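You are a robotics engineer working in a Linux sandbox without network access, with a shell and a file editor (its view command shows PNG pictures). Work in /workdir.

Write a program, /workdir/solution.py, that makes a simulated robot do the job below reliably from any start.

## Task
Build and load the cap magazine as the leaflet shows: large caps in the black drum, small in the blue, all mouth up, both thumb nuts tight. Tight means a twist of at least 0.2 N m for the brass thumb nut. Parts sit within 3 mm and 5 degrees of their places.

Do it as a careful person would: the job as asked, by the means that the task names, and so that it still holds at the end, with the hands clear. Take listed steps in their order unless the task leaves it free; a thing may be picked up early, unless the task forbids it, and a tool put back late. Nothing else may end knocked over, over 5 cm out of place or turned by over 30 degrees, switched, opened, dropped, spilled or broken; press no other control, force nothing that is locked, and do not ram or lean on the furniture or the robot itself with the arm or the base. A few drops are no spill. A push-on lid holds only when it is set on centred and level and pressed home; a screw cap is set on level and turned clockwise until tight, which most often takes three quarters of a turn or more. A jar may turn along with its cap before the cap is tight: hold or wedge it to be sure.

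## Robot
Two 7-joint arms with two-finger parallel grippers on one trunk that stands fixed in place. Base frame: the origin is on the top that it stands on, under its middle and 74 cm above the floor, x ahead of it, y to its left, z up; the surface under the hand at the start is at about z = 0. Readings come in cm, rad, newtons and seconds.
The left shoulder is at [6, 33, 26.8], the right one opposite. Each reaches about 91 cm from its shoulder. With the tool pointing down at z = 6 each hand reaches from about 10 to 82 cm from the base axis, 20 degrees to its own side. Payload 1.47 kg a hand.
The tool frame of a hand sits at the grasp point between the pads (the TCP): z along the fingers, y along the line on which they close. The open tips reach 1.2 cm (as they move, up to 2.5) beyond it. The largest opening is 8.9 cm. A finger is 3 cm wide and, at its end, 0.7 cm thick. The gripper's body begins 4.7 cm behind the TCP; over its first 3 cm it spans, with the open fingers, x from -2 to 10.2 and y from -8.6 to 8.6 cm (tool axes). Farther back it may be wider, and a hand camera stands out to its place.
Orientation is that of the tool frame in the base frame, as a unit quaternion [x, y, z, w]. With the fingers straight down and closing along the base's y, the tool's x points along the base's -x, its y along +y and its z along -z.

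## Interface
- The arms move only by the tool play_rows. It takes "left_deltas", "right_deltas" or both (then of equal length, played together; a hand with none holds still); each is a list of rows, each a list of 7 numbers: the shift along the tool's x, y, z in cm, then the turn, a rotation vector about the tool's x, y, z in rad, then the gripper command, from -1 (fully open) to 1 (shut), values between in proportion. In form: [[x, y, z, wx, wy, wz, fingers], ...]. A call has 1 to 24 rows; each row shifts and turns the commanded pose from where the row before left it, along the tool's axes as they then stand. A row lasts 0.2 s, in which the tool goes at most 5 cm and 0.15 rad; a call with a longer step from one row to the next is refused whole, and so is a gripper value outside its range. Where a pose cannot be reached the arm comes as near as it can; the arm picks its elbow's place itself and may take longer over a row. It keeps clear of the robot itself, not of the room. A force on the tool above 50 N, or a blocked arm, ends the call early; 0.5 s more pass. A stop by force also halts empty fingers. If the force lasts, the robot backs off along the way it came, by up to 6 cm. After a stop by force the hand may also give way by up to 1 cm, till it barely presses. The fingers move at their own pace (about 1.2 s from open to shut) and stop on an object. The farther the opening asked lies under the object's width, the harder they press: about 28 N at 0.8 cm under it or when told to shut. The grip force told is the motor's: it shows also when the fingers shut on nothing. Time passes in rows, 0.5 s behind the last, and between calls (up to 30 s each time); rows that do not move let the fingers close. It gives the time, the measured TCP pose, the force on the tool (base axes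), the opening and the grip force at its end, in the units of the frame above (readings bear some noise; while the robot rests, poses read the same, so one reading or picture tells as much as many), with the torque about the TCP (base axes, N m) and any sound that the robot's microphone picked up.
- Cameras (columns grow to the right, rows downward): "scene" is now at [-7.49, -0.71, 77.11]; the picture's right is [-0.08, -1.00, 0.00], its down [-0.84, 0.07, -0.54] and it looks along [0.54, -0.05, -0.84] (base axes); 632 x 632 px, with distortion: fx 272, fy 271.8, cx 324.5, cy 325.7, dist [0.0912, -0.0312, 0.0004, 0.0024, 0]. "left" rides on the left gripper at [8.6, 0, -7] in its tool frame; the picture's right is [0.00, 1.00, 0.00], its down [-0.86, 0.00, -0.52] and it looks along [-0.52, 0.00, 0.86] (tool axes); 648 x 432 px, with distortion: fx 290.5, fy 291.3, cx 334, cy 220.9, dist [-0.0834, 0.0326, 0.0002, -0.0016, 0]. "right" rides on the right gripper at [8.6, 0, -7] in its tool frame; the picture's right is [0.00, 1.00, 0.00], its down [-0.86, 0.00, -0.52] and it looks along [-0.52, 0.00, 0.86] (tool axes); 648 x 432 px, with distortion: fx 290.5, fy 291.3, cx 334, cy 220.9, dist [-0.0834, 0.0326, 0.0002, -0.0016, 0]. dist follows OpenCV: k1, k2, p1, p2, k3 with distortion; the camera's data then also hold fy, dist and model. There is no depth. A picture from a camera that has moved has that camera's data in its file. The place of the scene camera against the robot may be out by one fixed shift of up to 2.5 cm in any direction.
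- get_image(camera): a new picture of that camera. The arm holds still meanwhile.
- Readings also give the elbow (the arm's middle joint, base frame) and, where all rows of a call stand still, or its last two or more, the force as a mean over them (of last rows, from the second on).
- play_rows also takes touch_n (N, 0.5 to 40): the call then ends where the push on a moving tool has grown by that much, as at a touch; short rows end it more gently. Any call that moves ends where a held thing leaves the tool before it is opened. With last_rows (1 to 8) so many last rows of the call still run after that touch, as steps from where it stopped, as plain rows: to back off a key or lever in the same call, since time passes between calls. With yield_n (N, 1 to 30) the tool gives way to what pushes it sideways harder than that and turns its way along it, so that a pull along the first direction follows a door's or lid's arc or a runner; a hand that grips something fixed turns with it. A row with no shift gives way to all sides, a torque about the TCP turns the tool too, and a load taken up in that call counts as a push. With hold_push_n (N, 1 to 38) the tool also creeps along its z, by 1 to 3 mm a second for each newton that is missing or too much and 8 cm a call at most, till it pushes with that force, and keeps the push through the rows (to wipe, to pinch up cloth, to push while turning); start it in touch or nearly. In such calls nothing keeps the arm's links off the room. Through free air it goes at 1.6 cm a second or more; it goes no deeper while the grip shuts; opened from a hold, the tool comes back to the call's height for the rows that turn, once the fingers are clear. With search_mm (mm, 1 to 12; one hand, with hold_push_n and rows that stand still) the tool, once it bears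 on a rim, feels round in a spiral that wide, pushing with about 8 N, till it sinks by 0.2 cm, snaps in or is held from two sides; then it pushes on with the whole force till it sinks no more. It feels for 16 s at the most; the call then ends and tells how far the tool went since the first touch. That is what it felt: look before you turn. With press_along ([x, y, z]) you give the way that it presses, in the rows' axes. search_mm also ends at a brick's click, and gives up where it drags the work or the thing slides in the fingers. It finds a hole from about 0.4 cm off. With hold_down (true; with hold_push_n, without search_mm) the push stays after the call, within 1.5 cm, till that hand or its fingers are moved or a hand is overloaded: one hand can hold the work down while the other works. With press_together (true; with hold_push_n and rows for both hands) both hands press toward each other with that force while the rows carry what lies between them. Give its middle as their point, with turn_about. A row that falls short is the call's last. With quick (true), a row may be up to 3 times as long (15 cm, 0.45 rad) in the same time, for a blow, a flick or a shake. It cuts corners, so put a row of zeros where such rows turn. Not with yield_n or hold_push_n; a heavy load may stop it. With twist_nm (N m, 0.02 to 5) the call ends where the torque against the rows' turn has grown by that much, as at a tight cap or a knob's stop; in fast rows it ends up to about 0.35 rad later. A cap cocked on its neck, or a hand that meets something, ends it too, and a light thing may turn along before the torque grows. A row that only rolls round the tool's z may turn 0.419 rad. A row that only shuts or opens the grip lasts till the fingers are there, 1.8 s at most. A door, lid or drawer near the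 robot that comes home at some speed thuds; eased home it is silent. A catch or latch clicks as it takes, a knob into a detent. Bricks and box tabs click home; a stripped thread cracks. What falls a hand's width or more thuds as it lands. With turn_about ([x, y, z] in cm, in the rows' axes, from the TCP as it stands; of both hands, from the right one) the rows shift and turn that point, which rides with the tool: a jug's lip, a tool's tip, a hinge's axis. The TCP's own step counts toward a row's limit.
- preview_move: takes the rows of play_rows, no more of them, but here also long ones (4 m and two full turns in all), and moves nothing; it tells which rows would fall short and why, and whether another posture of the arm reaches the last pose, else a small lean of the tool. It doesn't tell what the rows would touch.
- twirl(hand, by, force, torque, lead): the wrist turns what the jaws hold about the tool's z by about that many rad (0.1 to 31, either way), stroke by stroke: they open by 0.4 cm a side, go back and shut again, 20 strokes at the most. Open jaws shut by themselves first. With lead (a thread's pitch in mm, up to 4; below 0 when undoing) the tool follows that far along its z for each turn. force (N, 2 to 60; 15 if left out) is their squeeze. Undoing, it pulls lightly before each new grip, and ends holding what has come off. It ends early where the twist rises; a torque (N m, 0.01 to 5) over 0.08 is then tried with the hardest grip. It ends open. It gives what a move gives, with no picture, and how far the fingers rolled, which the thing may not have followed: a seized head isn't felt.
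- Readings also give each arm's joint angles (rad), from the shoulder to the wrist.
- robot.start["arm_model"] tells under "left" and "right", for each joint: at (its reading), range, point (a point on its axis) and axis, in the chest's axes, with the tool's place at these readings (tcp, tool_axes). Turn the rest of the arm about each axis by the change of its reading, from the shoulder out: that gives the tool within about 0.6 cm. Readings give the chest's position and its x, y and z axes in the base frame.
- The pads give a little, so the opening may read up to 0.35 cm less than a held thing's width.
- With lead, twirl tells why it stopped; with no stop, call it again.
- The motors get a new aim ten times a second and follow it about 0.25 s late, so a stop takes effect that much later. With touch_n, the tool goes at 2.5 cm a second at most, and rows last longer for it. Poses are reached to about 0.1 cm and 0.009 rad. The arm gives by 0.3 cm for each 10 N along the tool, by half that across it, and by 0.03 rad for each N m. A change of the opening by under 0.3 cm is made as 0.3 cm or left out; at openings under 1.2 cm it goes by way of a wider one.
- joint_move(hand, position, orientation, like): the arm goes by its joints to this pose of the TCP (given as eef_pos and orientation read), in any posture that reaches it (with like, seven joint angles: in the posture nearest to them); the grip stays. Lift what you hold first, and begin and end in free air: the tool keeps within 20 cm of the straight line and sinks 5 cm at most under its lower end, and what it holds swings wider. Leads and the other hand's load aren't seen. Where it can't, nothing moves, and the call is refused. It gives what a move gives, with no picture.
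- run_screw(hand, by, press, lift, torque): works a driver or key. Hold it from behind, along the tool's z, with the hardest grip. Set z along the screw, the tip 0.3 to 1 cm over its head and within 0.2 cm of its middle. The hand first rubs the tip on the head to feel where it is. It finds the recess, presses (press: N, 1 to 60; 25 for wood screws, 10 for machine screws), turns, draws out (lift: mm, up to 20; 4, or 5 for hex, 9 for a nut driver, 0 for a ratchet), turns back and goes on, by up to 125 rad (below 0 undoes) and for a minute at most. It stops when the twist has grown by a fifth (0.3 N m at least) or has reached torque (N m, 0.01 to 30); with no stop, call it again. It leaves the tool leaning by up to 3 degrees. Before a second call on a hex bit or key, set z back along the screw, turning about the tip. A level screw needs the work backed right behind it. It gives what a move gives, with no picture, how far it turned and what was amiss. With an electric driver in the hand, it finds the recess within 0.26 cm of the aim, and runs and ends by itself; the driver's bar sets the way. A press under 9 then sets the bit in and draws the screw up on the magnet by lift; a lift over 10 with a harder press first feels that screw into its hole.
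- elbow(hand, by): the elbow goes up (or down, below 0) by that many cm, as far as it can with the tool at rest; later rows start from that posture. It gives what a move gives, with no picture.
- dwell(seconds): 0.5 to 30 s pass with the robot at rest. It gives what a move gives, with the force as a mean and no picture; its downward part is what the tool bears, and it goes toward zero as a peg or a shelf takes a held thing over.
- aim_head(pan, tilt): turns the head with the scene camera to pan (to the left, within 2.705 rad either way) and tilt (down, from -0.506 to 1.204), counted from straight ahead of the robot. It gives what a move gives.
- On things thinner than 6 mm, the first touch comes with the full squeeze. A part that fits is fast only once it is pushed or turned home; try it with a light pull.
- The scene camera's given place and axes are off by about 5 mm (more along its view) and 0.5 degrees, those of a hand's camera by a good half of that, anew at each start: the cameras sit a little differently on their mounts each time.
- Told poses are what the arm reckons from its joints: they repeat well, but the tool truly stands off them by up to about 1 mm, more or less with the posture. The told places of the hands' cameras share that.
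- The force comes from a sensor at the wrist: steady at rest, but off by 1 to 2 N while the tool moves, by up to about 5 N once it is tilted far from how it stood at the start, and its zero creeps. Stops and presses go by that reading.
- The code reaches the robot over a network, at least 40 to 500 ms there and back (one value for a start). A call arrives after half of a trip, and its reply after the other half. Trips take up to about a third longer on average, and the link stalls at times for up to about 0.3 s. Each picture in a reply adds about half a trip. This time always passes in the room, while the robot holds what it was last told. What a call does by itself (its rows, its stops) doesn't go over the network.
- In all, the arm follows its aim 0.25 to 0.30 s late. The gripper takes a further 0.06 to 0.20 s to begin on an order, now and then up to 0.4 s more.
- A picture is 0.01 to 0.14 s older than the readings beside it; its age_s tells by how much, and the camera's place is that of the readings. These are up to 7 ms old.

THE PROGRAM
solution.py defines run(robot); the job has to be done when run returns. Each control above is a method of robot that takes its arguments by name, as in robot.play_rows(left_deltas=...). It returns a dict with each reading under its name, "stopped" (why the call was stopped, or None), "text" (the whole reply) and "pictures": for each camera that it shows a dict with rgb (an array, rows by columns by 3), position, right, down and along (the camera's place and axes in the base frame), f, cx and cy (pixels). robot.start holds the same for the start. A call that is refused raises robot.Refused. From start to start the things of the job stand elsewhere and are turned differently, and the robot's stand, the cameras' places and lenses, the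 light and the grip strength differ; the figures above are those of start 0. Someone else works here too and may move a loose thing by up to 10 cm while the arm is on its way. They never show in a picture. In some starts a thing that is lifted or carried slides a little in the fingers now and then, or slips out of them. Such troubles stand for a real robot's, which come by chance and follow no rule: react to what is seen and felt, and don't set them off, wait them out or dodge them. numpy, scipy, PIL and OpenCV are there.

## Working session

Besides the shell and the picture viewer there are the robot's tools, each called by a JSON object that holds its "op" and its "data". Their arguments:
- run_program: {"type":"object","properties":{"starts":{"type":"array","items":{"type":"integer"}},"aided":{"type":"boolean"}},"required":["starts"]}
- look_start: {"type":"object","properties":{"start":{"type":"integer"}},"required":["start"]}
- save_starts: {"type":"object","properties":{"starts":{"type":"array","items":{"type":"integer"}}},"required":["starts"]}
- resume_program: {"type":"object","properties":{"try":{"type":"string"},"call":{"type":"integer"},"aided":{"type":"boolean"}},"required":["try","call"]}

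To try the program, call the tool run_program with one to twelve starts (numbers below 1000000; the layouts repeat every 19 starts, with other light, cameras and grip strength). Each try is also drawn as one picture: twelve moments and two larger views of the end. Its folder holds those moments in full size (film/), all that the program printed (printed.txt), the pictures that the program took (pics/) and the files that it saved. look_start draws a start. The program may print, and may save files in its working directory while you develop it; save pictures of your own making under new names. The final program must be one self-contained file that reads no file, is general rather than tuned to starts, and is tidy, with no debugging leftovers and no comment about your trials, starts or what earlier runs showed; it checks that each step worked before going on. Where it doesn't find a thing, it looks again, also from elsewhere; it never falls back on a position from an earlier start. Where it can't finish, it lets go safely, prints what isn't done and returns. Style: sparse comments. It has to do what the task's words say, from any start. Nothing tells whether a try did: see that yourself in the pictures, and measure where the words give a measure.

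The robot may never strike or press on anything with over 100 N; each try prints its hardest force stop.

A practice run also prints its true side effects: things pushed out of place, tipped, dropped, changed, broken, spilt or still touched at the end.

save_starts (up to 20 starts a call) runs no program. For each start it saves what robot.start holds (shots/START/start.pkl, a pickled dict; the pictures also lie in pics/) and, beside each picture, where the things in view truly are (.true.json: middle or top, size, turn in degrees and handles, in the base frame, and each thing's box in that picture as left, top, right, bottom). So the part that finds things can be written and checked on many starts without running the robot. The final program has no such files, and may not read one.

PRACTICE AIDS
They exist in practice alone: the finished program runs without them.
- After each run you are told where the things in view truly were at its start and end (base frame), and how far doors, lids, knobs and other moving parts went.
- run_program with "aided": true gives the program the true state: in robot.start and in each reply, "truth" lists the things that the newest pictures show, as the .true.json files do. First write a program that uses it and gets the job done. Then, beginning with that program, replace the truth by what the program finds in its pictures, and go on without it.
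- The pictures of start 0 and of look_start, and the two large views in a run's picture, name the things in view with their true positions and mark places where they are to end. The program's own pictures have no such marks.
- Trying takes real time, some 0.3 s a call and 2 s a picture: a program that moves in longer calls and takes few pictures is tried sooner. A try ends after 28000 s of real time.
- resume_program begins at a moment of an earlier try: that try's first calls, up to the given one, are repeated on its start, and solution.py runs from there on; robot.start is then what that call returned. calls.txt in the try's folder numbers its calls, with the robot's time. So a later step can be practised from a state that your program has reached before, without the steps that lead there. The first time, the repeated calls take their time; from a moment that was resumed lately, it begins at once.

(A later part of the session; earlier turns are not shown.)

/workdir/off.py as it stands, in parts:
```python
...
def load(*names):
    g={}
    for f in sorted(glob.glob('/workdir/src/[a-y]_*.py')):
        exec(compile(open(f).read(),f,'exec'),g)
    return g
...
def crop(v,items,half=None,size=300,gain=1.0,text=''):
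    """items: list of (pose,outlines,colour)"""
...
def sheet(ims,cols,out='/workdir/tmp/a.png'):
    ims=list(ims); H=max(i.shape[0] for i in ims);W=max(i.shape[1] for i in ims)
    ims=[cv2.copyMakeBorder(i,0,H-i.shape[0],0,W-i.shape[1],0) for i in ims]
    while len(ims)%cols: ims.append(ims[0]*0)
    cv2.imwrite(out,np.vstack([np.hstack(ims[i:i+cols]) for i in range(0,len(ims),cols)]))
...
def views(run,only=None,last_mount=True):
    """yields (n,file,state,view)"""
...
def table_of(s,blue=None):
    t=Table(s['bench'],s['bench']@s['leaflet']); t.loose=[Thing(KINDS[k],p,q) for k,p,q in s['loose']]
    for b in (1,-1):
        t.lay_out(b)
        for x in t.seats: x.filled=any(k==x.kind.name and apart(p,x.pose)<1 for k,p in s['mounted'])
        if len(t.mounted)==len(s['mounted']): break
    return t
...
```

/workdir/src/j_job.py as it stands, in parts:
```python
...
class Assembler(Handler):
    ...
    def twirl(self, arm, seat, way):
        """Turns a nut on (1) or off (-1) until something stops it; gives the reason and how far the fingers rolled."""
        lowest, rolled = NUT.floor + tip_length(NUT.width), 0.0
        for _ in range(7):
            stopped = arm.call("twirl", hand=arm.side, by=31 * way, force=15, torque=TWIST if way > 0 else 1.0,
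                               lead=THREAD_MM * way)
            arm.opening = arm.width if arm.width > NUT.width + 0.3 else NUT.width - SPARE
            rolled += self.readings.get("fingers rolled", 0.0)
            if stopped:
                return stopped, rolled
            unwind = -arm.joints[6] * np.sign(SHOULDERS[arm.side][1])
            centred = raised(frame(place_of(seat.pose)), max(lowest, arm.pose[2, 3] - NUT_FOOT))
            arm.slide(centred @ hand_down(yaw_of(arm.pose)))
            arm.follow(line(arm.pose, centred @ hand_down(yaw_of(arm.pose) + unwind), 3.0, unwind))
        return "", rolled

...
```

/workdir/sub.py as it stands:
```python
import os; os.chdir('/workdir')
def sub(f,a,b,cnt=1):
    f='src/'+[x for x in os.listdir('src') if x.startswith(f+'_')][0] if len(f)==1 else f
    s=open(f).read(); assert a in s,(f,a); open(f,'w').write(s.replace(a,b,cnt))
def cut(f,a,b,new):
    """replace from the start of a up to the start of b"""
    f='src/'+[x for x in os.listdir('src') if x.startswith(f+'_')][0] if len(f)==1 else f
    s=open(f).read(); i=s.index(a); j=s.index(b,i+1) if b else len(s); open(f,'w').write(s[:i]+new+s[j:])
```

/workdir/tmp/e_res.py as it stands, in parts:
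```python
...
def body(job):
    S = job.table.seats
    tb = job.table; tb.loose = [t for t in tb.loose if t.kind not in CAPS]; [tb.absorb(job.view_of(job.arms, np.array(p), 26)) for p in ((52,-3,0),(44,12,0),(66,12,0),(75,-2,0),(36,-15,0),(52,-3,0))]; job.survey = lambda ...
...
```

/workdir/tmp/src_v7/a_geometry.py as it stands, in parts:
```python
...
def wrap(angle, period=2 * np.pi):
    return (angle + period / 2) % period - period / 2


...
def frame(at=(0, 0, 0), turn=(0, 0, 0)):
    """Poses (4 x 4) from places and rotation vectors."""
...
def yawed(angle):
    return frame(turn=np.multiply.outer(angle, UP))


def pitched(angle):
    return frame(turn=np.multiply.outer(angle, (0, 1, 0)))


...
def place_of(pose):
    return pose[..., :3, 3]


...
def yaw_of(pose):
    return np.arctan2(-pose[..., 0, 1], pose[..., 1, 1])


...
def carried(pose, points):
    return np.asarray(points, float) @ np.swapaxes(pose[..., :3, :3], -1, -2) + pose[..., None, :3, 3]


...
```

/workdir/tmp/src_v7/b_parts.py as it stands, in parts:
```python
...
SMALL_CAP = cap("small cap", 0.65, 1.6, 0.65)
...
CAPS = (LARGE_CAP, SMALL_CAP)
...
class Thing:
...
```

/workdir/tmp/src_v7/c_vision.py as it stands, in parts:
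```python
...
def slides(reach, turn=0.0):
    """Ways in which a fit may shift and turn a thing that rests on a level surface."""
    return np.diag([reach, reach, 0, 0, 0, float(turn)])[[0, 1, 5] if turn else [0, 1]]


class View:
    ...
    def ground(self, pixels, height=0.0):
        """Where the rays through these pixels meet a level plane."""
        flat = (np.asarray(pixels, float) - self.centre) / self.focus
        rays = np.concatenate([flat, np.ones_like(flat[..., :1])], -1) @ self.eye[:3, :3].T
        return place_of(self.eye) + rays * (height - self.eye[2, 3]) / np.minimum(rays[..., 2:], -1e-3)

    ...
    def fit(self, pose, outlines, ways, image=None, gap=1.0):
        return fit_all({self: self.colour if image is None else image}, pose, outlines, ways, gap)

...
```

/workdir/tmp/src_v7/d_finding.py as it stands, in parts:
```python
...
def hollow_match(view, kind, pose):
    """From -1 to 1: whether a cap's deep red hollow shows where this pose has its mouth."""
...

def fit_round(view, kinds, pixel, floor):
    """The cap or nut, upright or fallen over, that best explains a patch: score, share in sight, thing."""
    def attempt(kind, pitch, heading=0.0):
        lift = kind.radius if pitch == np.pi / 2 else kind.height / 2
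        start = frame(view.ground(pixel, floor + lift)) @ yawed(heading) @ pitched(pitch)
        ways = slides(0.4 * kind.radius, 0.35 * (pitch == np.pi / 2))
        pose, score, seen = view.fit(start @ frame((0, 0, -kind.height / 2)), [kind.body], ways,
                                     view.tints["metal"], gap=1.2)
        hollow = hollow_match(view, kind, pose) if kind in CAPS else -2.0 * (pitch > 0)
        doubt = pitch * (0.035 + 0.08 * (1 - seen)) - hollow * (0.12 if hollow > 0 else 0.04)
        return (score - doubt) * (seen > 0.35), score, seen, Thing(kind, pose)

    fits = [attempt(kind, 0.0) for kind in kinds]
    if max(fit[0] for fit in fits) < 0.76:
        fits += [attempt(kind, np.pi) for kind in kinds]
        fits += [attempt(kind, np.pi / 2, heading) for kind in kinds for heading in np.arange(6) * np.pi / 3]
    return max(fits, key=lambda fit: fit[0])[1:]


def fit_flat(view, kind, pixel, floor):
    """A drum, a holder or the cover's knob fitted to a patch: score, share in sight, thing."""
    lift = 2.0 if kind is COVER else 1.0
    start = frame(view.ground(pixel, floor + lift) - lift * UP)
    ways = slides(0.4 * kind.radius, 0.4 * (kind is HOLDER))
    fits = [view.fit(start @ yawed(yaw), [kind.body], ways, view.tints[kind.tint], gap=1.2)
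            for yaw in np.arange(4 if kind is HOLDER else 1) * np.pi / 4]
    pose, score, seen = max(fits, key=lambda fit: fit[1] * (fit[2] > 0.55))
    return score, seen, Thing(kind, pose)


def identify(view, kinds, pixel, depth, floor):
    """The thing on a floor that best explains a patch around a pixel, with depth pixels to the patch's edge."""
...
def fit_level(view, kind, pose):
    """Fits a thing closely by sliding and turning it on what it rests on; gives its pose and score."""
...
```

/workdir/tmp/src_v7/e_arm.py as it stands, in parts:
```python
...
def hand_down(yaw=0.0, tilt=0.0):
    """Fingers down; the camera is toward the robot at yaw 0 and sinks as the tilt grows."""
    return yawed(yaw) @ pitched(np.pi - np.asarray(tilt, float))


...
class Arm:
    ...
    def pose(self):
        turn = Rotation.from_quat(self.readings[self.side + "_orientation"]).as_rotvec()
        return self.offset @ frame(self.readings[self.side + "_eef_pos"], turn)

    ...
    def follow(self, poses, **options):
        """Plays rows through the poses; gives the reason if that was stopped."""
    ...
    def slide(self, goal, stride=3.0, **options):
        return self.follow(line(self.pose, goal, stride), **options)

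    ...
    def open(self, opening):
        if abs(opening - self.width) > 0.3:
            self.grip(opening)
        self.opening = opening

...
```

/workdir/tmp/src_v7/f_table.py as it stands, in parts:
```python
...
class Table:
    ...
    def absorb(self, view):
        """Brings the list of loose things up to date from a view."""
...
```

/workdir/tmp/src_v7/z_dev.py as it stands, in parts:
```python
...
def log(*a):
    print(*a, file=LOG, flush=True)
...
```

```bash
cd /workdir && python - <<'EOF'
from sub import *
sub('j','''            arm.slide(centred @ hand_down(yaw_of(arm.pose)))
            arm.follow(''','''            arm.follow(''')
EOF
grep -v "^\[" runs/033*/log.txt | grep -n "drag\|examine\|TROUBLE\|=== \|RESCUE" | awk -F: '$1>200' | cut -c1-210 | sed -n 1,110p
```

```text
201:  plan small cap [ 35.85 -17.2    0.65] ('right', np.float64(9.44), '[ 35.85 -17.2    2.66] yaw -122.5 tilt 0.0', 'RESCUE w 1.30')
203:  examine small cap [ 36.16 -16.52   0.65] yaw -118.5 tilt 90.0 0.69 moved 0.13 TRUE small weld cap d=[-0.08 -0.08 -0.05] dyaw 0.0 tilt 90
204:  plan small cap [ 35.78 -17.22   0.65] ('right', np.float64(9.21), '[ 35.78 -17.22   2.66] yaw -118.5 tilt 0.0', 'RESCUE w 1.30')
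208:  plan small cap [41.16 21.87  0.65] ('right', np.float64(1.27), '[42.17 20.08  2.61] yaw -60.6 tilt 61.9', 'RESCUE w 1.30')
210:  examine small cap [40.74 22.57  0.65] yaw -60.2 tilt 90.0 0.74 moved 0.03 TRUE small weld cap d=[-0.03 -0.07 -0.05] dyaw 0.0 tilt 90
211:  plan small cap [41.13 21.87  0.65] ('right', np.float64(1.0), '[42.16 20.09  2.61] yaw -60.2 tilt 61.9', 'RESCUE w 1.30')
217:  examine small cap [56.23 18.93  0.  ] yaw -0.0 tilt 0.0 0.78 moved 0.04 TRUE small weld cap d=[-0.13 -0.03 -0.  ] dyaw 0.0 tilt 0
222:=== fill small cap [44.65  3.11  1.9 ] yaw 119.9 tilt 0.0
225:  plan thumb nut [49.57  8.29  0.9 ] ('right', np.float64(11.52), '[50.15  9.29  2.64] yaw -120.0 tilt 0.0', 'RESCUE w 2.70')
226:  plan thumb nut [49.57  8.29  0.9 ] ('right', np.float64(11.52), '[50.15  9.29  2.64] yaw -120.0 tilt 0.0', 'RESCUE w 2.70')
228:  examine thumb nut [49.61  8.33  0.  ] yaw -0.0 tilt 0.0 0.8 moved 0.05 TRUE brass thumb nut d=[20.59 10.37  0.  ] dyaw 0.0 tilt 0
229:  plan thumb nut [49.61  8.33  0.9 ] ('right', np.float64(11.18), '[50.18  9.33  2.64] yaw -120.0 tilt 0.0', 'RESCUE w 2.70')
233:  plan small cap [47.66  7.58  0.65] ('right', np.float64(12.23), '[47.27  8.66  2.66] yaw -70.0 tilt 0.0', 'RESCUE w 1.30')
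235:  examine small cap [47.39  8.32  0.65] yaw -69.2 tilt 90.0 0.72 moved 0.02 TRUE small weld cap d=[-0.07  0.03 -0.05] dyaw 0.0 tilt 82
236:  plan small cap [47.67  7.57  0.65] ('right', np.float64(12.21), '[47.27  8.65  2.66] yaw -69.2 tilt 0.0', 'RESCUE w 1.30')
239:  plan small cap [50.63 -1.34  3.45] ('right', np.float64(12.47), '[50.62 -1.2   5.85] yaw -87.5 tilt 22.9', 'RESCUE w 1.60')
241:  examine small cap [51.72 -3.29  2.05] yaw 127.0 tilt 90.0 0.82 moved 2.0 TRUE small weld cap d=[ 0.26 -0.35 -0.05] dyaw 0.0 tilt 82
243:  TROUBLE in approach: there is no way to take the small cap
245:  plan small cap [35.11 22.17  0.65] ('right', np.float64(1.53), '[36.55 20.71  2.61] yaw -45.6 tilt 61.9', 'RESCUE w 1.30')
247:  examine small cap [34.53 22.76  0.65] yaw -44.3 tilt 90.0 0.75 moved 0.03 TRUE small weld cap d=[-0.1  -0.1  -0.05] dyaw 0.0 tilt 82
248:  plan small cap [35.1  22.2   0.65] ('right', np.float64(1.0), '[36.58 20.77  2.61] yaw -44.3 tilt 61.9', 'RESCUE w 1.30')
254:  examine small cap [59.19 16.05  0.  ] yaw -0.0 tilt 0.0 0.74 moved 0.03 TRUE small weld cap d=[-0.09 -0.05 -0.  ] dyaw 0.0 tilt 0
259:=== fill small cap [42.85 -0.01  1.9 ] yaw 179.9 tilt 0.0
261:  plan drag small cap [51.24 -2.65  2.05] [-0.6  0.8  0. ] ('right', np.float64(11.23), '[51.76 -3.35  5.46] yaw -53.0 tilt 11.5', array([ 1.81, -2.4 ,  0.  ]))
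263:  TROUBLE in examine: the small cap is not where it was
265:  plan small cap [51.62 -2.79  2.2 ] ('right', np.float64(15.69), '[51.95 -4.03  4.79] yaw -75.0 tilt 40.1', 'RESCUE w 1.30')
267:  examine small cap [51.43 -2.73  1.4 ] yaw -0.0 tilt 0.0 0.64 moved 0.2 TRUE small weld cap d=[ 0.07 -0.27 -0.2 ] dyaw 0.0 tilt 82
268:  plan small cap [51.43 -2.73  2.2 ] ('right', np.float64(15.1), '[52.07 -3.85  4.82] yaw -60.0 tilt 31.5', 'RESCUE w 1.30')
269:  TROUBLE in take: the fingers did not close well on a small cap
270:  plan small cap [51.43 -2.73  2.2 ] ('right', np.float64(17.35), '[52.37 -2.48  5.35] yaw -165.0 tilt 22.9', 'RESCUE w 1.30')
272:  examine small cap [51.66 -2.45  1.4 ] yaw -0.0 tilt 0.0 0.73 moved 0.37 TRUE small weld cap d=[-0.16 -0.45 -0.2 ] dyaw 0.0 tilt 82
273:  plan small cap [51.66 -2.45  2.2 ] ('left', np.float64(17.6), '[52.91 -2.11  4.79] yaw -165.0 tilt 40.1', 'RESCUE w 1.30')
275:  examine small cap [52.04 -2.23  1.4 ] yaw -0.0 tilt 0.0 0.6 moved 0.0 TRUE small weld cap d=[-0.54 -0.67 -0.2 ] dyaw 0.0 tilt 82
276:  plan small cap [52.04 -2.23  2.2 ] ('left', np.float64(18.06), '[53.15 -1.59  5.34] yaw -150.0 tilt 40.1', 'RESCUE w 1.30')
277:  TROUBLE in take: the fingers did not close well on a small cap
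278:  plan small cap [52.04 -2.23  2.2 ] ('right', np.float64(18.79), '[50.8  -1.9   5.34] yaw -15.0 tilt 40.1', 'RESCUE w 1.30')
280:  TROUBLE in examine: the small cap is not where it was
282:  plan small cap [51.35 -2.95  2.05] ('right', np.float64(15.61), '[52.31 -3.37  4.53] yaw -23.8 tilt 48.7', 'RESCUE w 1.30')
284:  examine small cap [52.09 -3.26  2.05] yaw 143.3 tilt 90.0 0.78 moved 0.02 TRUE small weld cap d=[ 0.05 -0.12 -0.05] dyaw 0.0 tilt 82
286:  TROUBLE in approach: there is no way to take the small cap
288:  plan drag small cap [51.45 -2.78  2.05] [-0.8  0.6  0. ] ('right', np.float64(11.96), '[51.53 -2.88  5.62] yaw -51.7 tilt 31.5', array([ 1.44, -1.82,  0.  ]))
290:  examine small cap [52.12 -3.36  2.05] yaw 139.0 tilt 90.0 0.73 moved 0.1 TRUE small weld cap d=[-0.01 -0.07 -0.05] dyaw 0.0 tilt 82
291:  plan drag small cap [51.51 -2.83  2.05] [-0.75  0.66  0.  ] ('right', np.float64(11.59), '[51.58 -2.93  5.62] yaw -56.0 tilt 31.5', array([ 1.3 , -1.92,  0.  ]))
293:  dragged TRUE small weld cap d=[-0.66  0.89 -0.05] dyaw 0.0 tilt 82
295:  plan drag small cap [52.16 -3.79  2.05] [-0.75  0.66  0.  ] ('right', np.float64(4.15), '[51.51 -4.55  5.21] yaw -131.0 tilt 0.0', array([-0.66, -0.75,  0.  ]))
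297:  examine small cap [50.76 -2.32  2.05] yaw -38.2 tilt 90.0 0.7 moved 2.83 TRUE small weld cap d=[ 0.11 -0.08 -0.05] dyaw 0.0 tilt 82
298:  plan drag small cap [51.39 -2.82  2.05] [ 0.79 -0.62  0.  ] ('right', np.float64(12.27), '[51.91 -3.52  5.46] yaw 126.8 tilt 11.5', array([ 1.39, -1.86, -0.  ]))
300:  examine small cap [51.4  -2.89  1.4 ] yaw -0.0 tilt 0.0 0.75 moved 0.85 TRUE small weld cap d=[ 0.1  -0.01 -0.2 ] dyaw 0.0 tilt 82
301:  plan drag small cap [51.4  -2.89  2.2 ] [0. 0. 1.] ('right', np.float64(5.05), '[51.24 -2.31  5.51] yaw 105.0 tilt 0.0', array([ 0.78, -2.9 , -0.  ]))
303:  examine small cap [51.32 -3.06  1.4 ] yaw -0.0 tilt 0.0 0.71 moved 0.19 TRUE small weld cap d=[ 0.18  0.16 -0.2 ] dyaw 0.0 tilt 82
304:  plan drag small cap [51.32 -3.06  2.2 ] [0. 0. 1.] ('right', np.float64(4.23), '[51.17 -2.48  5.51] yaw 105.0 tilt 0.0', array([ 0.78, -2.9 , -0.  ]))
306:  dragged TRUE small weld cap d=[-0.21  1.61 -0.2 ] dyaw 0.0 tilt 82
309:  plan drag small cap [51.61 -2.77  2.05] [-0.77  0.64  0.  ] ('right', np.float64(11.21), '[52.19 -3.59  5.21] yaw 125.1 tilt 0.0', array([ 1.72, -2.46, -0.  ]))
311:  examine small cap [52.13 -3.34  2.05] yaw 140.9 tilt 90.0 0.78 moved 0.11 TRUE small weld cap d=[-0.01 -0.07 -0.05] dyaw 0.0 tilt 82
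312:  plan drag small cap [51.51 -2.83  2.05] [-0.78  0.63  0.  ] ('right', np.float64(11.17), '[52.1  -3.64  5.21] yaw 125.9 tilt 0.0', array([ 1.76, -2.43, -0.  ]))
314:  dragged TRUE small weld cap d=[-1.19  0.75 -0.05] dyaw 0.0 tilt 90
315:  plan small cap [52.39 -4.05  2.05] ('right', np.float64(14.03), '[52.54 -3.86  4.31] yaw -129.1 tilt 11.5', 'RESCUE w 1.60')
317:  examine small cap [51.89 -3.76  2.05] yaw 147.1 tilt 90.0 0.75 moved 1.37 TRUE small weld cap d=[-0.02  0.03 -0.05] dyaw 0.0 tilt 90
318:  plan small cap [51.22 -3.33  2.05] ('right', np.float64(13.26), '[50.63 -2.95  4.44] yaw -32.9 tilt 40.1', 'RESCUE w 1.30')
320:  TROUBLE in examine: the small cap is not where it was
322:  plan small cap [51.33 -3.06  2.2 ] ('right', np.float64(16.22), '[51.98 -4.17  4.82] yaw 120.0 tilt 31.5', 'RESCUE w 1.30')
324:  examine small cap [50.09 -3.18  2.05] yaw 21.2 tilt 90.0 0.73 moved 1.25 TRUE small weld cap d=[ 0.37 -0.4  -0.05] dyaw 0.0 tilt 90
326:  TROUBLE in approach: there is no way to take the small cap
328:  plan drag small cap [50.83 -2.9   2.05] [0.93 0.36 0.  ] ('right', np.float64(18.68), '[50.74 -2.82  5.62] yaw 141.2 tilt 31.5', array([ 0.54, -0.43, -0.  ]))
330:  examine small cap [51.93 -3.64  2.05] yaw 148.6 tilt 90.0 0.75 moved 1.9 TRUE small weld cap d=[-0.04 -0.08 -0.05] dyaw 0.0 tilt 90
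331:  plan drag small cap [51.24 -3.22  2.05] [-0.85  0.52  0.  ] ('right', np.float64(12.02), '[51.22 -4.22  5.21] yaw 88.6 tilt 0.0', array([-0.03, -1.15, -0.  ]))
333:  examine small cap [51.85 -3.62  2.05] yaw 148.6 tilt 90.0 0.8 moved 0.08 TRUE small weld cap d=[ 0.03 -0.1  -0.05] dyaw 0.0 tilt 90
334:  plan drag small cap [51.17 -3.2   2.05] [-0.85  0.52  0.  ] ('right', np.float64(13.22), '[51.07 -3.14  5.62] yaw 148.6 tilt 31.5', array([ 2.56, -1.56, -0.  ]))
336:  examine small cap [51.92 -3.62  2.05] yaw 149.9 tilt 90.0 0.8 moved 0.07 TRUE small weld cap d=[-0.03 -0.08 -0.05] dyaw 0.0 tilt 90
337:  plan drag small cap [51.23 -3.22  2.05] [-0.87  0.5   0.  ] ('right', np.float64(12.35), '[51.23 -4.22  5.21] yaw 89.9 tilt 0.0', array([-0.  , -1.15, -0.  ]))
339:  examine small cap [51.89 -3.58  2.05] yaw 149.5 tilt 90.0 0.79 moved 0.04 TRUE small weld cap d=[-0.   -0.12 -0.05] dyaw 0.0 tilt 90
340:  plan drag small cap [51.2  -3.18  2.05] [-0.86  0.51  0.  ] ('right', np.float64(13.65), '[51.1  -3.12  5.62] yaw 149.5 tilt 31.5', array([ 2.58, -1.52, -0.  ]))
341:  TROUBLE in approach: there is no way to take the small cap
342:  plan small cap [51.2  -3.18  2.05] ('right', np.float64(15.81), '[50.6  -2.82  4.44] yaw 149.5 tilt 40.1', 'RESCUE w 1.30')
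344:  examine small cap [51.88 -3.62  2.05] yaw 146.4 tilt 90.0 0.72 moved 0.04 TRUE small weld cap d=[-0.01 -0.12 -0.05] dyaw 0.0 tilt 90
345:  plan small cap [51.21 -3.18  2.05] ('right', np.float64(15.23), '[50.63 -2.8   4.44] yaw 146.4 tilt 40.1', 'RESCUE w 1.30')
349:  plan small cap [53.07 12.8   0.65] ('right', np.float64(1.07), '[51.34 13.9   2.61] yaw 147.6 tilt 61.9', 'RESCUE w 1.30')
351:  examine small cap [53.79 12.4   0.65] yaw 148.4 tilt 90.0 0.75 moved 0.05 TRUE small weld cap d=[-0.11 -0.02 -0.05] dyaw 0.0 tilt 90
352:  plan small cap [53.11 12.82  0.65] ('right', np.float64(1.0), '[51.35 13.9   2.61] yaw 148.4 tilt 61.9', 'RESCUE w 1.30')
357:  examine small cap [59.2 16.   0. ] yaw -0.0 tilt 0.0 0.77 moved 0.05 TRUE small weld cap d=[ 0.  0. -0.] dyaw 0.0 tilt 0
375:=== fill cover [52.05 -0.02  4.1 ] yaw -90.1 tilt 0.0
378:  examine cover [ 52.2 -16.4   0. ] yaw 88.3 tilt 0.0 0.61 moved 0.08 TRUE clear cover d=[0.   0.   0.05] dyaw -0.3 tilt 0
382:=== fill thumb nut [57.65 -0.02  4.6 ] yaw -90.1 tilt 0.0
385:  examine thumb nut [47.18 19.04  0.  ] yaw -0.0 tilt 0.0 0.77 moved 0.06 TRUE brass thumb nut d=[23.02 -0.34 -0.  ] dyaw 0.0 tilt 0
389:=== fill thumb nut [46.45 -0.01  4.6 ] yaw -90.1 tilt 0.0
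391:  TROUBLE in go: right hand out of reach, approached as far as the arm can
394:  examine thumb nut [70.21 18.73  0.  ] yaw -0.0 tilt 0.0 0.78 moved 0.03 TRUE brass thumb nut d=[-0.01 -0.03 -0.  ] dyaw 0.0 tilt 0
397:  TROUBLE in advance: the thumb nut does not run down its stud
401:  examine thumb nut [46.35 -0.02  5.45] yaw -90.1 tilt 0.0 0.77 moved 0.1 TRUE brass thumb nut d=[ 0.05  0.02 -0.15] dyaw 0.0 tilt 0
```

```bash
cd /workdir && cat tmp/v2.py; cat off.py | head -60
```

```text
import sys; sys.path.insert(0,'/workdir')
from off import *
run=sys.argv[1]; ns=[int(x) for x in sys.argv[2:]]
ims=[]
for i,(n,f,s,v) in enumerate(views(run,ns or None)):
    if not ns and i>=12: break
    ims.append(cv2.resize(draw(v,[Thing(KINDS[k],p) for k,p,q in s['loose']],str(n)),None,fx=.8 if not ns else 1,fy=.8 if not ns else 1))
sheet(ims,3 if not ns else 2)
# offline helpers
import sys, glob, json, pickle, numpy as np, cv2, time
def load(*names):
    g={}
    for f in sorted(glob.glob('/workdir/src/[a-y]_*.py')):
        exec(compile(open(f).read(),f,'exec'),g)
    return g
globals().update({k:v for k,v in load().items() if not k.startswith('__')})
def pic(f):
    d=json.load(open(f[:-4]+'.json')); d['rgb']=cv2.imread(f)[:,:,::-1].copy(); return d
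def truth(f): return json.load(open(f[:-4]+'.true.json'))['things']
def image(v): return np.clip(np.exp(v.colour)-8,0,255).astype(np.uint8)[:,:,::-1].copy()
def crop(v,items,half=None,size=300,gain=1.0,text=''):
    """items: list of (pose,outlines,colour)"""
    uv=v.project(np.vstack([carried(items[0][0],o) for o in items[0][1]])); c=(uv.min(0)+uv.max(0))/2
    half=half or np.ptp(uv,axis=0).max()*.65+4; s=size/2/half
    M=np.array([[s,0,size/2-s*c[0]],[0,s,size/2-s*c[1]]])
    im=image(v).astype(np.float32); im*=(.7+.3*v.open)[...,None]
    im=cv2.warpAffine(np.clip(255*(im/255)**(1/gain),0,255).astype(np.uint8),M,(size,size),flags=cv2.INTER_CUBIC)
    for T,outs,col in items:
        p,n=v.contour(T,outs)
        for q in (v.project(carried(T,p))-c)*s+size/2:
            if abs(q).max()<5000: cv2.circle(im,tuple(int(x) for x in (q*8).round()),8,col,-1,cv2.LINE_AA,3)
    for i,t in enumerate(text.split('\n')): cv2.putText(im,t,(3,13+14*i),0,.42,(255,255,255),3); cv2.putText(im,t,(3,13+14*i),0,.42,(0,0,0),1)
    return im
def sheet(ims,cols,out='/workdir/tmp/a.png'):
    ims=list(ims); H=max(i.shape[0] for i in ims);W=max(i.shape[1] for i in ims)
    ims=[cv2.copyMakeBorder(i,0,H-i.shape[0],0,W-i.shape[1],0) for i in ims]
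    while len(ims)%cols: ims.append(ims[0]*0)
    cv2.imwrite(out,np.vstack([np.hstack(ims[i:i+cols]) for i in range(0,len(ims),cols)]))
np.set_printoptions(precision=2,suppress=True,linewidth=170)
KINDS={k.name:k for k in LOOSE}
NAMES={'large weld cap':LARGE_CAP,'small weld cap':SMALL_CAP,'brass thumb nut':NUT,'black drum':BLACK_DRUM,'blue drum':BLUE_DRUM,'clear cover':COVER,'large cap holder':HOLDER,'small cap holder':HOLDER}
def views(run,only=None,last_mount=True):
    """yields (n,file,state,view)"""
    d=glob.glob(f'/workdir/runs/{run}*')[0]; S=pickle.load(open(d+'/states.pkl','rb'))
    fs=[f for f in sorted(glob.glob(d+'/pics/*.png'),key=lambda f:int(f.split('/')[-1].split('_')[0])) if 'scene' not in f and '/000_' not in f]
    fs=fs[-len(S):]
    mounts={s['side']:(s.get('offset',np.eye(4)),s['mount']) for s in S.values()}
    for (n,s),f in zip(S.items(),fs):
        if only is not None and n not in only: continue
        v=View(pic(f)); v.correct(*(mounts[s['side']] if last_mount else (s.get('offset',np.eye(4)),s['mount']))); v.hide([carried(s['pose'],c) for c in finger_clouds(s['width'])])
        yield n,f,s,v
def table_of(s,blue=None):
    t=Table(s['bench'],s['bench']@s['leaflet']); t.loose=[Thing(KINDS[k],p,q) for k,p,q in s['loose']]
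    for b in (1,-1):
        t.lay_out(b)
        for x in t.seats: x.filled=any(k==x.kind.name and apart(p,x.pose)<1 for k,p in s['mounted'])
        if len(t.mounted)==len(s['mounted']): break
    return t
def draw(v,things,text=''):
    im=image(v); im=(im*(.7+.3*v.open)[...,None]).astype(np.uint8)
    for t in things:
        p,_=v.contour(t.pose,[t.kind.body,*t.kind.edges[1:2]] if t.kind is not COVER else t.kind.edges)
        for q in v.project(carried(t.pose,p)):
            if abs(q).max()<5000: cv2.circle(im,tuple(int(x) for x in (q*8).round()),6,(0,255,0) if t.upright else (255,0,255),-1,cv2.LINE_AA,3)
    cv2.putText(im,text,(5,20),0,.6,(0,0,255),2); return im
```

```bash
cd /workdir && cat > tmp/w1.py <<'EOF'
import sys; sys.path.insert(0,'/workdir')
from off import *
G=identify.__globals__
P=np.array([51.4,-2.9,2.0]); ims=[]
for n,f,s,v in views('033',[258,266,281,286,301,525,533,538,555,570,572,586]):
    t=table_of(s); t.loose=[x for x in t.loose if np.linalg.norm((x.middle-P)[:2])>2]
    t.absorb(v)
    near=[x for x in t.loose if np.linalg.norm((x.middle-P)[:2])<2]
    print(n,[(x.kind.name,x.middle,x.pose[:3,2],round(x.quality,2)) for x in near])
    items=[(x.pose,[x.kind.body],(0,255,0)) for x in near] or [(frame(P),[SMALL_CAP.body[:1].repeat(5,0)+np.random.rand(5,3)*.01],(0,0,255))]
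    ims.append(crop(v,items,half=40,size=240,text=str(n)))
    v.colour=np.log(8+255*np.dstack([v.tints['metal']*v.open,v.tints['hollow'],v.open*.4])); ims.append(crop(v,items,half=40,size=240))
sheet(ims,6)
EOF
python tmp/w1.py
```

```text
258 [('small cap', array([51.47, -3.16,  2.2 ]), array([0., 0., 1.]), 0.41)]
266 [('small cap', array([51.31, -3.12,  2.05]), array([-0.54,  0.84,  0.  ]), 0.42)]
281 [('small cap', array([51.14, -2.77,  2.05]), array([ 0.88, -0.48,  0.  ]), 0.49)]
286 []
301 [('small cap', array([51.25, -2.47,  2.05]), array([-0.42,  0.91,  0.  ]), 0.41)]
525 [('small cap', array([51.43, -3.06,  2.2 ]), array([0., 0., 1.]), 0.35)]
533 [('small cap', array([51.14, -2.72,  2.05]), array([ 0.9 , -0.44,  0.  ]), 0.53)]
538 []
555 [('small cap', array([51.32, -2.88,  2.05]), array([ 0.54, -0.84,  0.  ]), 0.45)]
570 [('small cap', array([51.47, -2.84,  2.2 ]), array([0., 0., 1.]), 0.48)]
572 [('small cap', array([51.33, -2.58,  2.05]), array([ 0.95, -0.31,  0.  ]), 0.47)]
586 [('small cap', array([51.52, -2.88,  2.2 ]), array([0., 0., 1.]), 0.5)]
```

View /workdir/tmp/a.png

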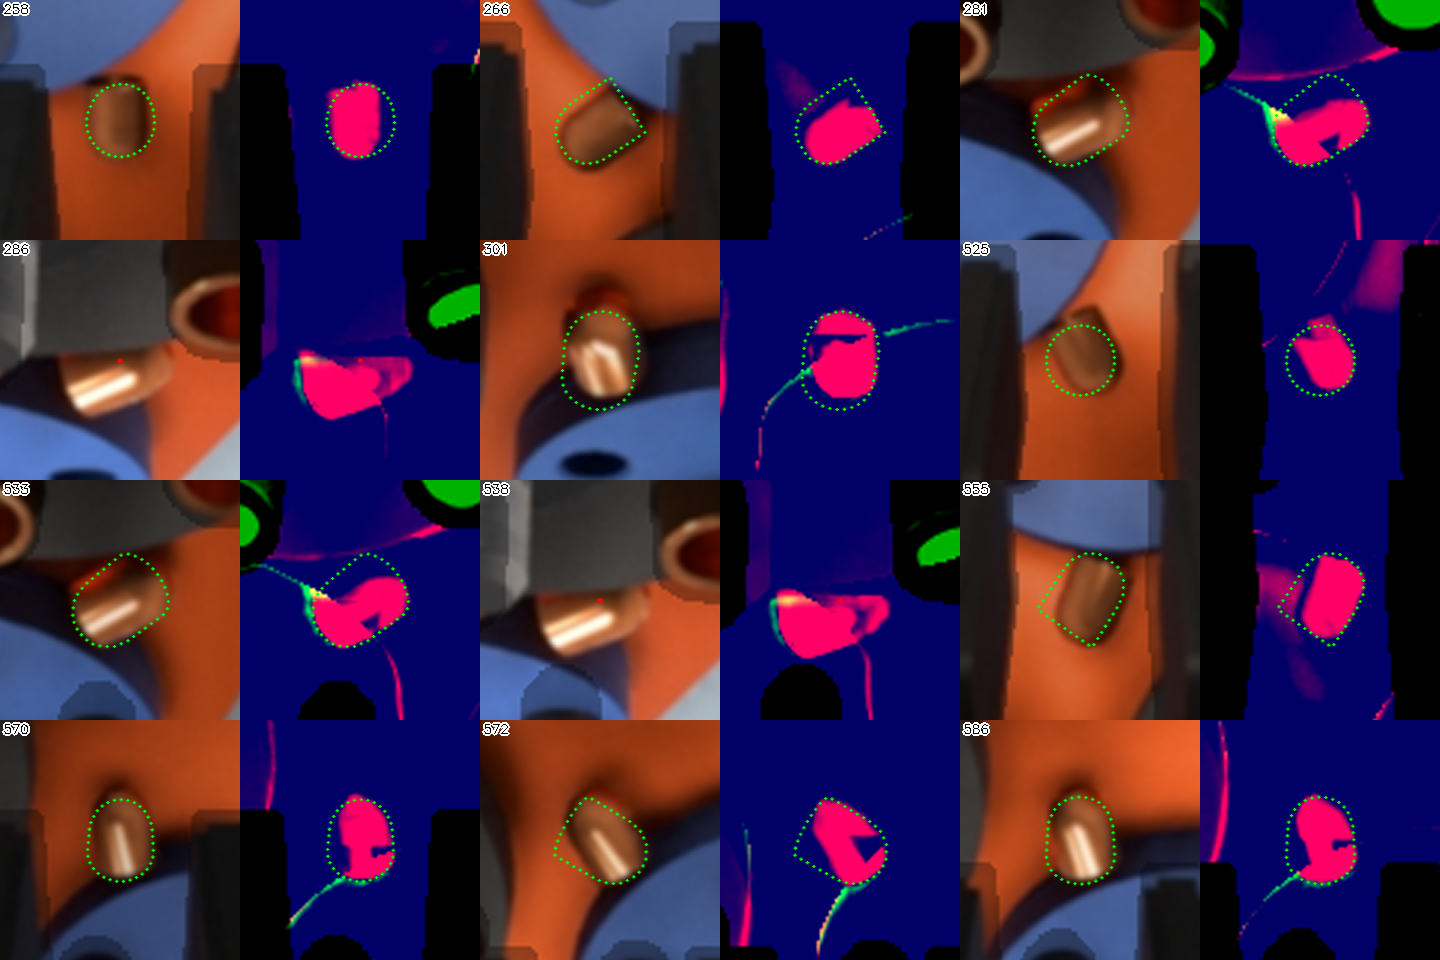

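```bash
cd /workdir && cat > tmp/w2.py <<'EOF'
# collect views that show a cap lying on the base/drum (by truth), test variants of fit_round
import sys; sys.path.insert(0,'/workdir')
from off import *
import os
G=identify.__globals__
def cases():
    out=[]
    for d in sorted(glob.glob('runs/0*')):
        if not os.path.exists(d+'/states.pkl'): continue
        S=pickle.load(open(d+'/states.pkl','rb'))
        for n,s in S.items():
            for t in s.get('truth') or []:
                if 'weld' in t['name'] and t['tilt']>20 and t['centre'][2]>1.7 and s.get('load') is None and np.linalg.norm(np.array(t['centre'])-place_of(s['pose']))<26:
                    out.append((d[5:],n,t))
    return out
C=cases()
import collections
print(collections.Counter((c[0],tuple(np.round(c[2]['centre']).astype(int).tolist())) for c in C))
print(C[0][2])
pickle.dump(C,open('tmp/w2.pkl','wb'))
EOF
python tmp/w2.py
```

```text
Counter({('013_start13', (51, -3, 2)): 49, ('033_start13', (52, -3, 2)): 46, ('033_start13', (51, -3, 2)): 42, ('017_start13', (51, -3, 2)): 31, ('017_start13', (52, -3, 2)): 27, ('032_start13', (51, -3, 2)): 16, ('010_start8', (66, 3, 4)): 8, ('012_start13', (51, -3, 2)): 3, ('013_start13', (44, 3, 3)): 3})
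{'name': 'small weld cap', 'centre': [65.8, 3.1, 4.1], 'size': [1.3, 1.3, 1.6], 'yaw': 32.0, 'tilt': 23, 'foot_top_z': [3.0, 5.2]}
```

```bash
cd /workdir && cat > tmp/w3.py <<'EOF'
import sys; sys.path.insert(0,'/workdir')
from off import *
G=identify.__globals__
C=pickle.load(open('tmp/w2.pkl','rb'))
REC=[]
def fr(view, kinds, pixel, floor):
    def attempt(kind, pitch, heading=0.0):
        lift = kind.radius if pitch == np.pi / 2 else kind.height / 2
        start = frame(view.ground(pixel, floor + lift)) @ yawed(heading) @ pitched(pitch)
        ways = slides(0.4 * kind.radius, 0.35 * (pitch == np.pi / 2))
        pose, score, seen = view.fit(start @ frame((0, 0, -kind.height / 2)), [kind.body], ways, view.tints["metal"], gap=1.2)
        hollow = hollow_match(view, kind, pose) if kind in CAPS else -2.0 * (pitch > 0)
        doubt = pitch * (0.035 + 0.08 * (1 - seen)) - hollow * (0.12 if hollow > 0 else 0.04)
        p2,s2=fit_level(view,kind,pose)
        p3,s3,_=view.fit(pose,[kind.body],ways,gap=1.2)
        return dict(pitch=pitch,score=score,seen=seen,hollow=hollow,doubt=doubt,pose=pose,kind=kind.name,p2=p2,s2=s2,p3=p3,s3=s3)
    if floor>0 and np.linalg.norm((view.ground(pixel,2)-CUR[0])[:2])<1.3:
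        fits=[attempt(k,0.0) for k in kinds]+[attempt(k,np.pi) for k in kinds]+[attempt(k,np.pi/2,h) for k in kinds for h in np.arange(6)*np.pi/3]
        REC.append((CUR[1],CUR[2],fits))
    return old(view,kinds,pixel,floor)
old=G['fit_round']; G['fit_round']=fr
for run in ('033_start13','032_start13'):
    T={c[1]:c[2] for c in C if c[0]==run}
    for n,f,s,v in views(run,list(T)):
        CUR=(np.array(T[n]['centre']),(run,n),T[n])
        t=table_of(s); t.loose=[x for x in t.loose if np.linalg.norm((x.middle-CUR[0])[:2])>2.5]
        t.absorb(v)
pickle.dump(REC,open('tmp/w3.pkl','wb')); print(len(REC), REC[0][1])
EOF
time python tmp/w3.py
```

```text
55 {'name': 'small weld cap', 'centre': [51.4, -3.3, 2.0], 'size': [1.3, 1.3, 1.6], 'yaw': 6.0, 'tilt': 82, 'foot_top_z': [1.2, 2.9]}
real	1m46.046s
user	1m46.188s
sys	0m0.543s
```

```bash
cd /workdir && cat > tmp/w4.py <<'EOF'
import sys; sys.path.insert(0,'/workdir')
from off import *
REC=pickle.load(open('tmp/w3.pkl','rb'))
def ev(name,key,pose='pose'):
    up=0;err=[];hd=[]
    for (run,n),t,fits in REC:
        f=max(fits,key=lambda f:key(f)*(f['seen']>.35)); P=f[pose]
        up+=f['pitch']!=np.pi/2
        err.append(np.linalg.norm((carried(P,[(0,0,.8)])[0]-t['centre'])[:2]))
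        hd.append(abs(np.degrees(wrap(np.arctan2(P[1,2],P[0,2])-np.radians(140)))) if f['pitch']==np.pi/2 else 999)
    hd=np.array(hd)
    print(name,'not lying',up,'of',len(REC),'err med %.2f 90%% %.2f'%(np.median(err),np.percentile(err,90)),'heading ok',(hd<25).sum(),'flipped',((hd>155)&(hd<999)).sum())
ev('now',lambda f:f['score']-f['doubt'])
ev('prior',lambda f:f['score']-f['doubt']-.1*(f['pitch']==0))
ev('nodoubt',lambda f:f['score'])
ev('s2',lambda f:f['s2'],'p2')
ev('s3',lambda f:f['s3'],'p3')
ev('s2+',lambda f:f['s2']+f['score']-f['doubt'],'p2')
ev('s3+',lambda f:f['s3']+f['score']-f['doubt'],'p3')
ev('s3+.5',lambda f:f['s3']+.5*(f['score']-f['doubt']),'p3')
ev('s3+.5 prior',lambda f:f['s3']+.5*(f['score']-f['doubt']-.1*(f['pitch']==0)),'p3')
ev('s3+ nodoubt',lambda f:f['s3']+f['score'],'p3')
EOF
python tmp/w4.py
```

```text
now not lying 17 of 55 err med 0.23 90% 0.63 heading ok 16 flipped 6
prior not lying 6 of 55 err med 0.26 90% 0.63 heading ok 19 flipped 7
nodoubt not lying 13 of 55 err med 0.23 90% 0.61 heading ok 17 flipped 9
s2 not lying 2 of 55 err med 0.08 90% 0.42 heading ok 43 flipped 3
s3 not lying 2 of 55 err med 0.11 90% 0.66 heading ok 37 flipped 8
s2+ not lying 7 of 55 err med 0.11 90% 0.44 heading ok 32 flipped 4
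s3+ not lying 14 of 55 err med 0.14 90% 0.62 heading ok 24 flipped 6
s3+.5 not lying 10 of 55 err med 0.13 90% 0.62 heading ok 31 flipped 5
s3+.5 prior not lying 5 of 55 err med 0.11 90% 0.55 heading ok 34 flipped 6
s3+ nodoubt not lying 11 of 55 err med 0.14 90% 0.59 heading ok 21 flipped 10
```

```bash
cd /workdir && python - <<'EOF'
from sub import *
cut('d','def fit_round(','def fit_flat(','''def fit_round(view, kinds, pixel, floor):
    """The cap or nut, upright or fallen over, that best explains a patch: score, share in sight, thing.

    On the table the tint tells most; on top of other things it is patchy, and the edges decide.
    """
    def attempt(kind, pitch, heading=0.0):
        lift = kind.radius if pitch == np.pi / 2 else kind.height / 2
        start = frame(view.ground(pixel, floor + lift)) @ yawed(heading) @ pitched(pitch)
        ways = slides(0.4 * kind.radius, 0.35 * (pitch == np.pi / 2))
        pose, score, seen = view.fit(start @ frame((0, 0, -kind.height / 2)), [kind.body], ways,
                                     view.tints["metal"], gap=1.2)
        hollow = hollow_match(view, kind, pose) if kind in CAPS else -2.0 * (pitch > 0)
        merit = score - pitch * (0.035 + 0.08 * (1 - seen)) + hollow * (0.12 if hollow > 0 else 0.04)
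        if floor and score > 0.33:
            pose, edges = fit_level(view, kind, pose)
            merit += 9 * edges
        return merit * (seen > 0.35), score, seen, Thing(kind, pose)

    fits = [attempt(kind, 0.0) for kind in kinds]
    if floor or max(fit[0] for fit in fits) < 0.76:
        fits += [attempt(kind, np.pi) for kind in kinds]
        fits += [attempt(kind, np.pi / 2, heading) for kind in kinds for heading in np.arange(6) * np.pi / 3]
    return max(fits, key=lambda fit: fit[0])[1:]


''')
EOF
cat >> tmp/w4.py <<'EOF'
for k in (4,9,20): ev('k%d'%k,lambda f:f['score']-f['doubt']+k*f['s2']*(f['score']>.33),'p2')
EOF
python tmp/w4.py | tail -3; cat tmp/reg.py; cat tmp/reg2.py
```

```text
k4 not lying 7 of 55 err med 0.11 90% 0.42 heading ok 35 flipped 3
k9 not lying 5 of 55 err med 0.11 90% 0.42 heading ok 35 flipped 5
k20 not lying 5 of 55 err med 0.10 90% 0.42 heading ok 36 flipped 4
# detection regression over all logged views with truth: reg.py run...   (crops of the errors -> tmp/a.png)
import sys; sys.path.insert(0,'/workdir')
from off import *
import collections
C=collections.Counter(); ims=[]; T0=0; N=0
for run in sys.argv[1:]:
  last=pickle.load(open(glob.glob(f'/workdir/runs/{run}*')[0]+'/states.pkl','rb')).popitem()[1]
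  for n,f,s,v in views(run):
    if s.get('load') or not s['truth']: continue
    tb=table_of(s); tb.bench=last['bench']; tb.loose=[t for t in tb.loose if t.kind.period]; old=list(tb.loose); filled=list(tb.mounted)
    t0=time.time(); tb.absorb(v); T0+=time.time()-t0; N+=1
    found=[t for t in tb.loose if t not in old]
    for t in s['truth']:
        k=NAMES.get(t['name'])
        if k is None or k.period: continue
        c=np.array(t['centre']); d=np.linalg.norm(c-place_of(v.eye))
        if any(np.linalg.norm(x.middle-c)<.6 for x in tb.mounted) or d>40: continue
        vis=v.sample(v.open,v.project(c+box((-.8,.8),(-.8,.8),(0,)))).mean()
        if vis<0.97 or (c-place_of(v.eye))@v.eye[:3,2]<3: continue
        tag=('near' if d<22 else 'far','lying' if t['tilt']>45 else 'up','raised' if c[2]>1.3 else '')
        g=[x for x in found if np.linalg.norm(x.middle[:2]-c[:2])<1.1]
        r='missed' if not g else 'kind' if g[0].kind is not k else 'pose' if abs(np.degrees(np.arccos(np.clip(g[0].pose[2,2],-1,1)))-t['tilt'])>45 else 'off' if np.linalg.norm(g[0].middle-c)>.4 else 'ok'
        C[tag+(r,)]+=1
        if r!='ok' and not (run=='010' and n>249):
            it=[(frame(c),[lathe((.02,0),(.02,.02))],(0,0,255))]+[(x.pose,[x.kind.body,x.kind.edges[1]],(0,255,0)) for x in g]
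            ims.append(crop(v,it,half=2.2*v.scale(c),size=180,text=f"{run[:3]} {n} {t['name'][:5]} t{t['tilt']} d{d:.0f}\n{r} {g and g[0].kind.name[:5]}"))
    for x in found:
        if x.kind.period or len(s['truth'])>=16 and x.on_table: continue
        if not any(np.linalg.norm(np.array(t['centre'][:2])-x.middle[:2])<1.2 for t in s['truth']):
            C['ghost',x.on_table]+=1; ims.append(crop(v,[(x.pose,[x.kind.body],(0,255,255))],half=2.2*v.scale(x.middle),size=180,text=f"{run[:3]} {n} ghost {x.kind.name[:5]}\n{x.quality:.2f}"))
for k in sorted(C,key=str): print(k,C[k])
print('s per view',T0/N,len(ims)); sheet(ims[:60],10)
# flat things: survey replay on logged views
import sys; sys.path.insert(0,'/workdir')
from off import *
import collections
for run in sys.argv[1:]:
  last=pickle.load(open(glob.glob(f'/workdir/runs/{run}*')[0]+'/states.pkl','rb')).popitem()[1]; C=collections.Counter()
  for n,f,s,v in views(run):
    if s.get('load') or not s['truth']: continue
    tb=table_of(s); tb.bench=last['bench']; tb.loose=[]; tb.absorb(v)
    for t in s['truth']:
        k=NAMES.get(t['name'])
        if k is None or not k.period: continue
        c=np.array(t['centre'])
        if any(x.kind is k for x in tb.mounted) or np.linalg.norm(c-place_of(v.eye))>45 or (c-place_of(v.eye))@v.eye[:3,2]<3: continue
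        if v.sample(v.open,v.project(carried(frame(c*(1,1,0)),k.body))).mean()<.9: continue
        g=[x for x in tb.loose if x.kind is k and np.linalg.norm(x.middle[:2]-c[:2])<1]
        C[k.name,bool(g)]+=1
    for x in tb.loose:
        if x.kind.period and len(s['truth'])<16 and not any(NAMES.get(t['name']) is x.kind and np.linalg.norm(np.array(t['centre'][:2])-x.middle[:2])<1.5 for t in s['truth']): C['ghost',x.kind.name]+=1; print(n,x.kind.name,x.middle,round(x.quality,2))
  print(run,sorted(C.items(),key=str))
```

```bash
cd /workdir && python - <<'EOF'
from sub import *
sub('d','''        if floor and score > 0.33:
            pose, edges = fit_level(view, kind, pose)
            merit += 9 * edges
''','''        if floor:
            pose, merit = fit_level(view, kind, pose)
''')
sub('d','''    return max(fits, key=lambda fit: fit[0])[1:]
''','''    _, score, seen, thing = max(fits, key=lambda fit: fit[0])
    return max(fit[1] for fit in fits if fit[2] >= seen) if floor else score, seen, thing
''')
EOF
cat >> tmp/w4.py <<'EOF'
import collections
print(collections.Counter((max(f['score'] for f in fits if f['seen']>.55)>.33, max(fits,key=lambda f:f['s2'])['score']>.33) for _,_,fits in REC if any(f['seen']>.55 for f in fits)))
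EOF
python tmp/w4.py | tail -1; ls -d runs/021* runs/022* runs/013*; (timeout 560 python tmp/reg.py 021 2>&1 | tail -30)
```

```text
Counter({(True, True): 38, (True, False): 10, (False, False): 7})
runs/013_start13
runs/021_start53
runs/022_start7
('ghost', np.False_) 3
s per view 0.31196076340145534 3
```

```bash
cd /workdir && python - <<'EOF'
from sub import *
sub('d','''    _, score, seen, thing = max(fits, key=lambda fit: fit[0])
    return max(fit[1] for fit in fits if fit[2] >= seen) if floor else score, seen, thing
''','''    _, score, seen, thing = max(fits, key=lambda fit: fit[0])
    if floor:
        score = max(fit[1] for fit in fits if fit[2] >= min(seen, 0.55))
    return score, seen, thing
''')
EOF
sed -e "s#/workdir/src/#/workdir/tmp/src_v7/#" off.py > tmp/off_old.py; sed -e "s#from off import#sys.path.insert(0,'/workdir/tmp'); from off_old import#" -e "s#sheet(ims\[:60\],10)#sheet(ims[:60],10,'/workdir/tmp/b.png')#" tmp/reg.py > tmp/reg_old.py
(timeout 570 python tmp/reg_old.py 021 033 > tmp/old.txt 2>&1 &) ; timeout 570 python tmp/reg.py 021 033 > tmp/new.txt 2>&1; sleep 5; echo OLD; cat tmp/old.txt; echo NEW; cat tmp/new.txt
```

```text
OLD
('far', 'lying', '', 'missed') 13
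('far', 'lying', '', 'off') 1
('far', 'lying', '', 'ok') 62
('far', 'lying', '', 'pose') 1
('far', 'lying', 'raised', 'missed') 2
('far', 'lying', 'raised', 'off') 4
('far', 'lying', 'raised', 'ok') 3
('far', 'lying', 'raised', 'pose') 7
('far', 'up', '', 'missed') 1
('far', 'up', '', 'ok') 51
('ghost', np.False_) 8
('near', 'lying', '', 'missed') 7
('near', 'lying', '', 'ok') 31
('near', 'lying', '', 'pose') 1
('near', 'lying', 'raised', 'missed') 5
('near', 'lying', 'raised', 'off') 7
('near', 'lying', 'raised', 'ok') 11
('near', 'lying', 'raised', 'pose') 7
('near', 'up', '', 'missed') 9
('near', 'up', '', 'ok') 44
('near', 'up', '', 'pose') 2
('near', 'up', 'raised', 'ok') 2
s per view 0.7037795747535817 75
NEW
('far', 'lying', '', 'missed') 14
('far', 'lying', '', 'ok') 62
('far', 'lying', '', 'pose') 1
('far', 'lying', 'raised', 'kind') 1
('far', 'lying', 'raised', 'missed') 2
('far', 'lying', 'raised', 'ok') 12
('far', 'lying', 'raised', 'pose') 1
('far', 'up', '', 'missed') 1
('far', 'up', '', 'ok') 51
('ghost', np.False_) 7
('near', 'lying', '', 'missed') 7
('near', 'lying', '', 'ok') 31
('near', 'lying', '', 'pose') 1
('near', 'lying', 'raised', 'missed') 5
('near', 'lying', 'raised', 'off') 2
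('near', 'lying', 'raised', 'ok') 23
('near', 'up', '', 'missed') 9
('near', 'up', '', 'ok') 44
('near', 'up', '', 'pose') 2
('near', 'up', 'raised', 'ok') 2
s per view 0.728888257690098 53
```

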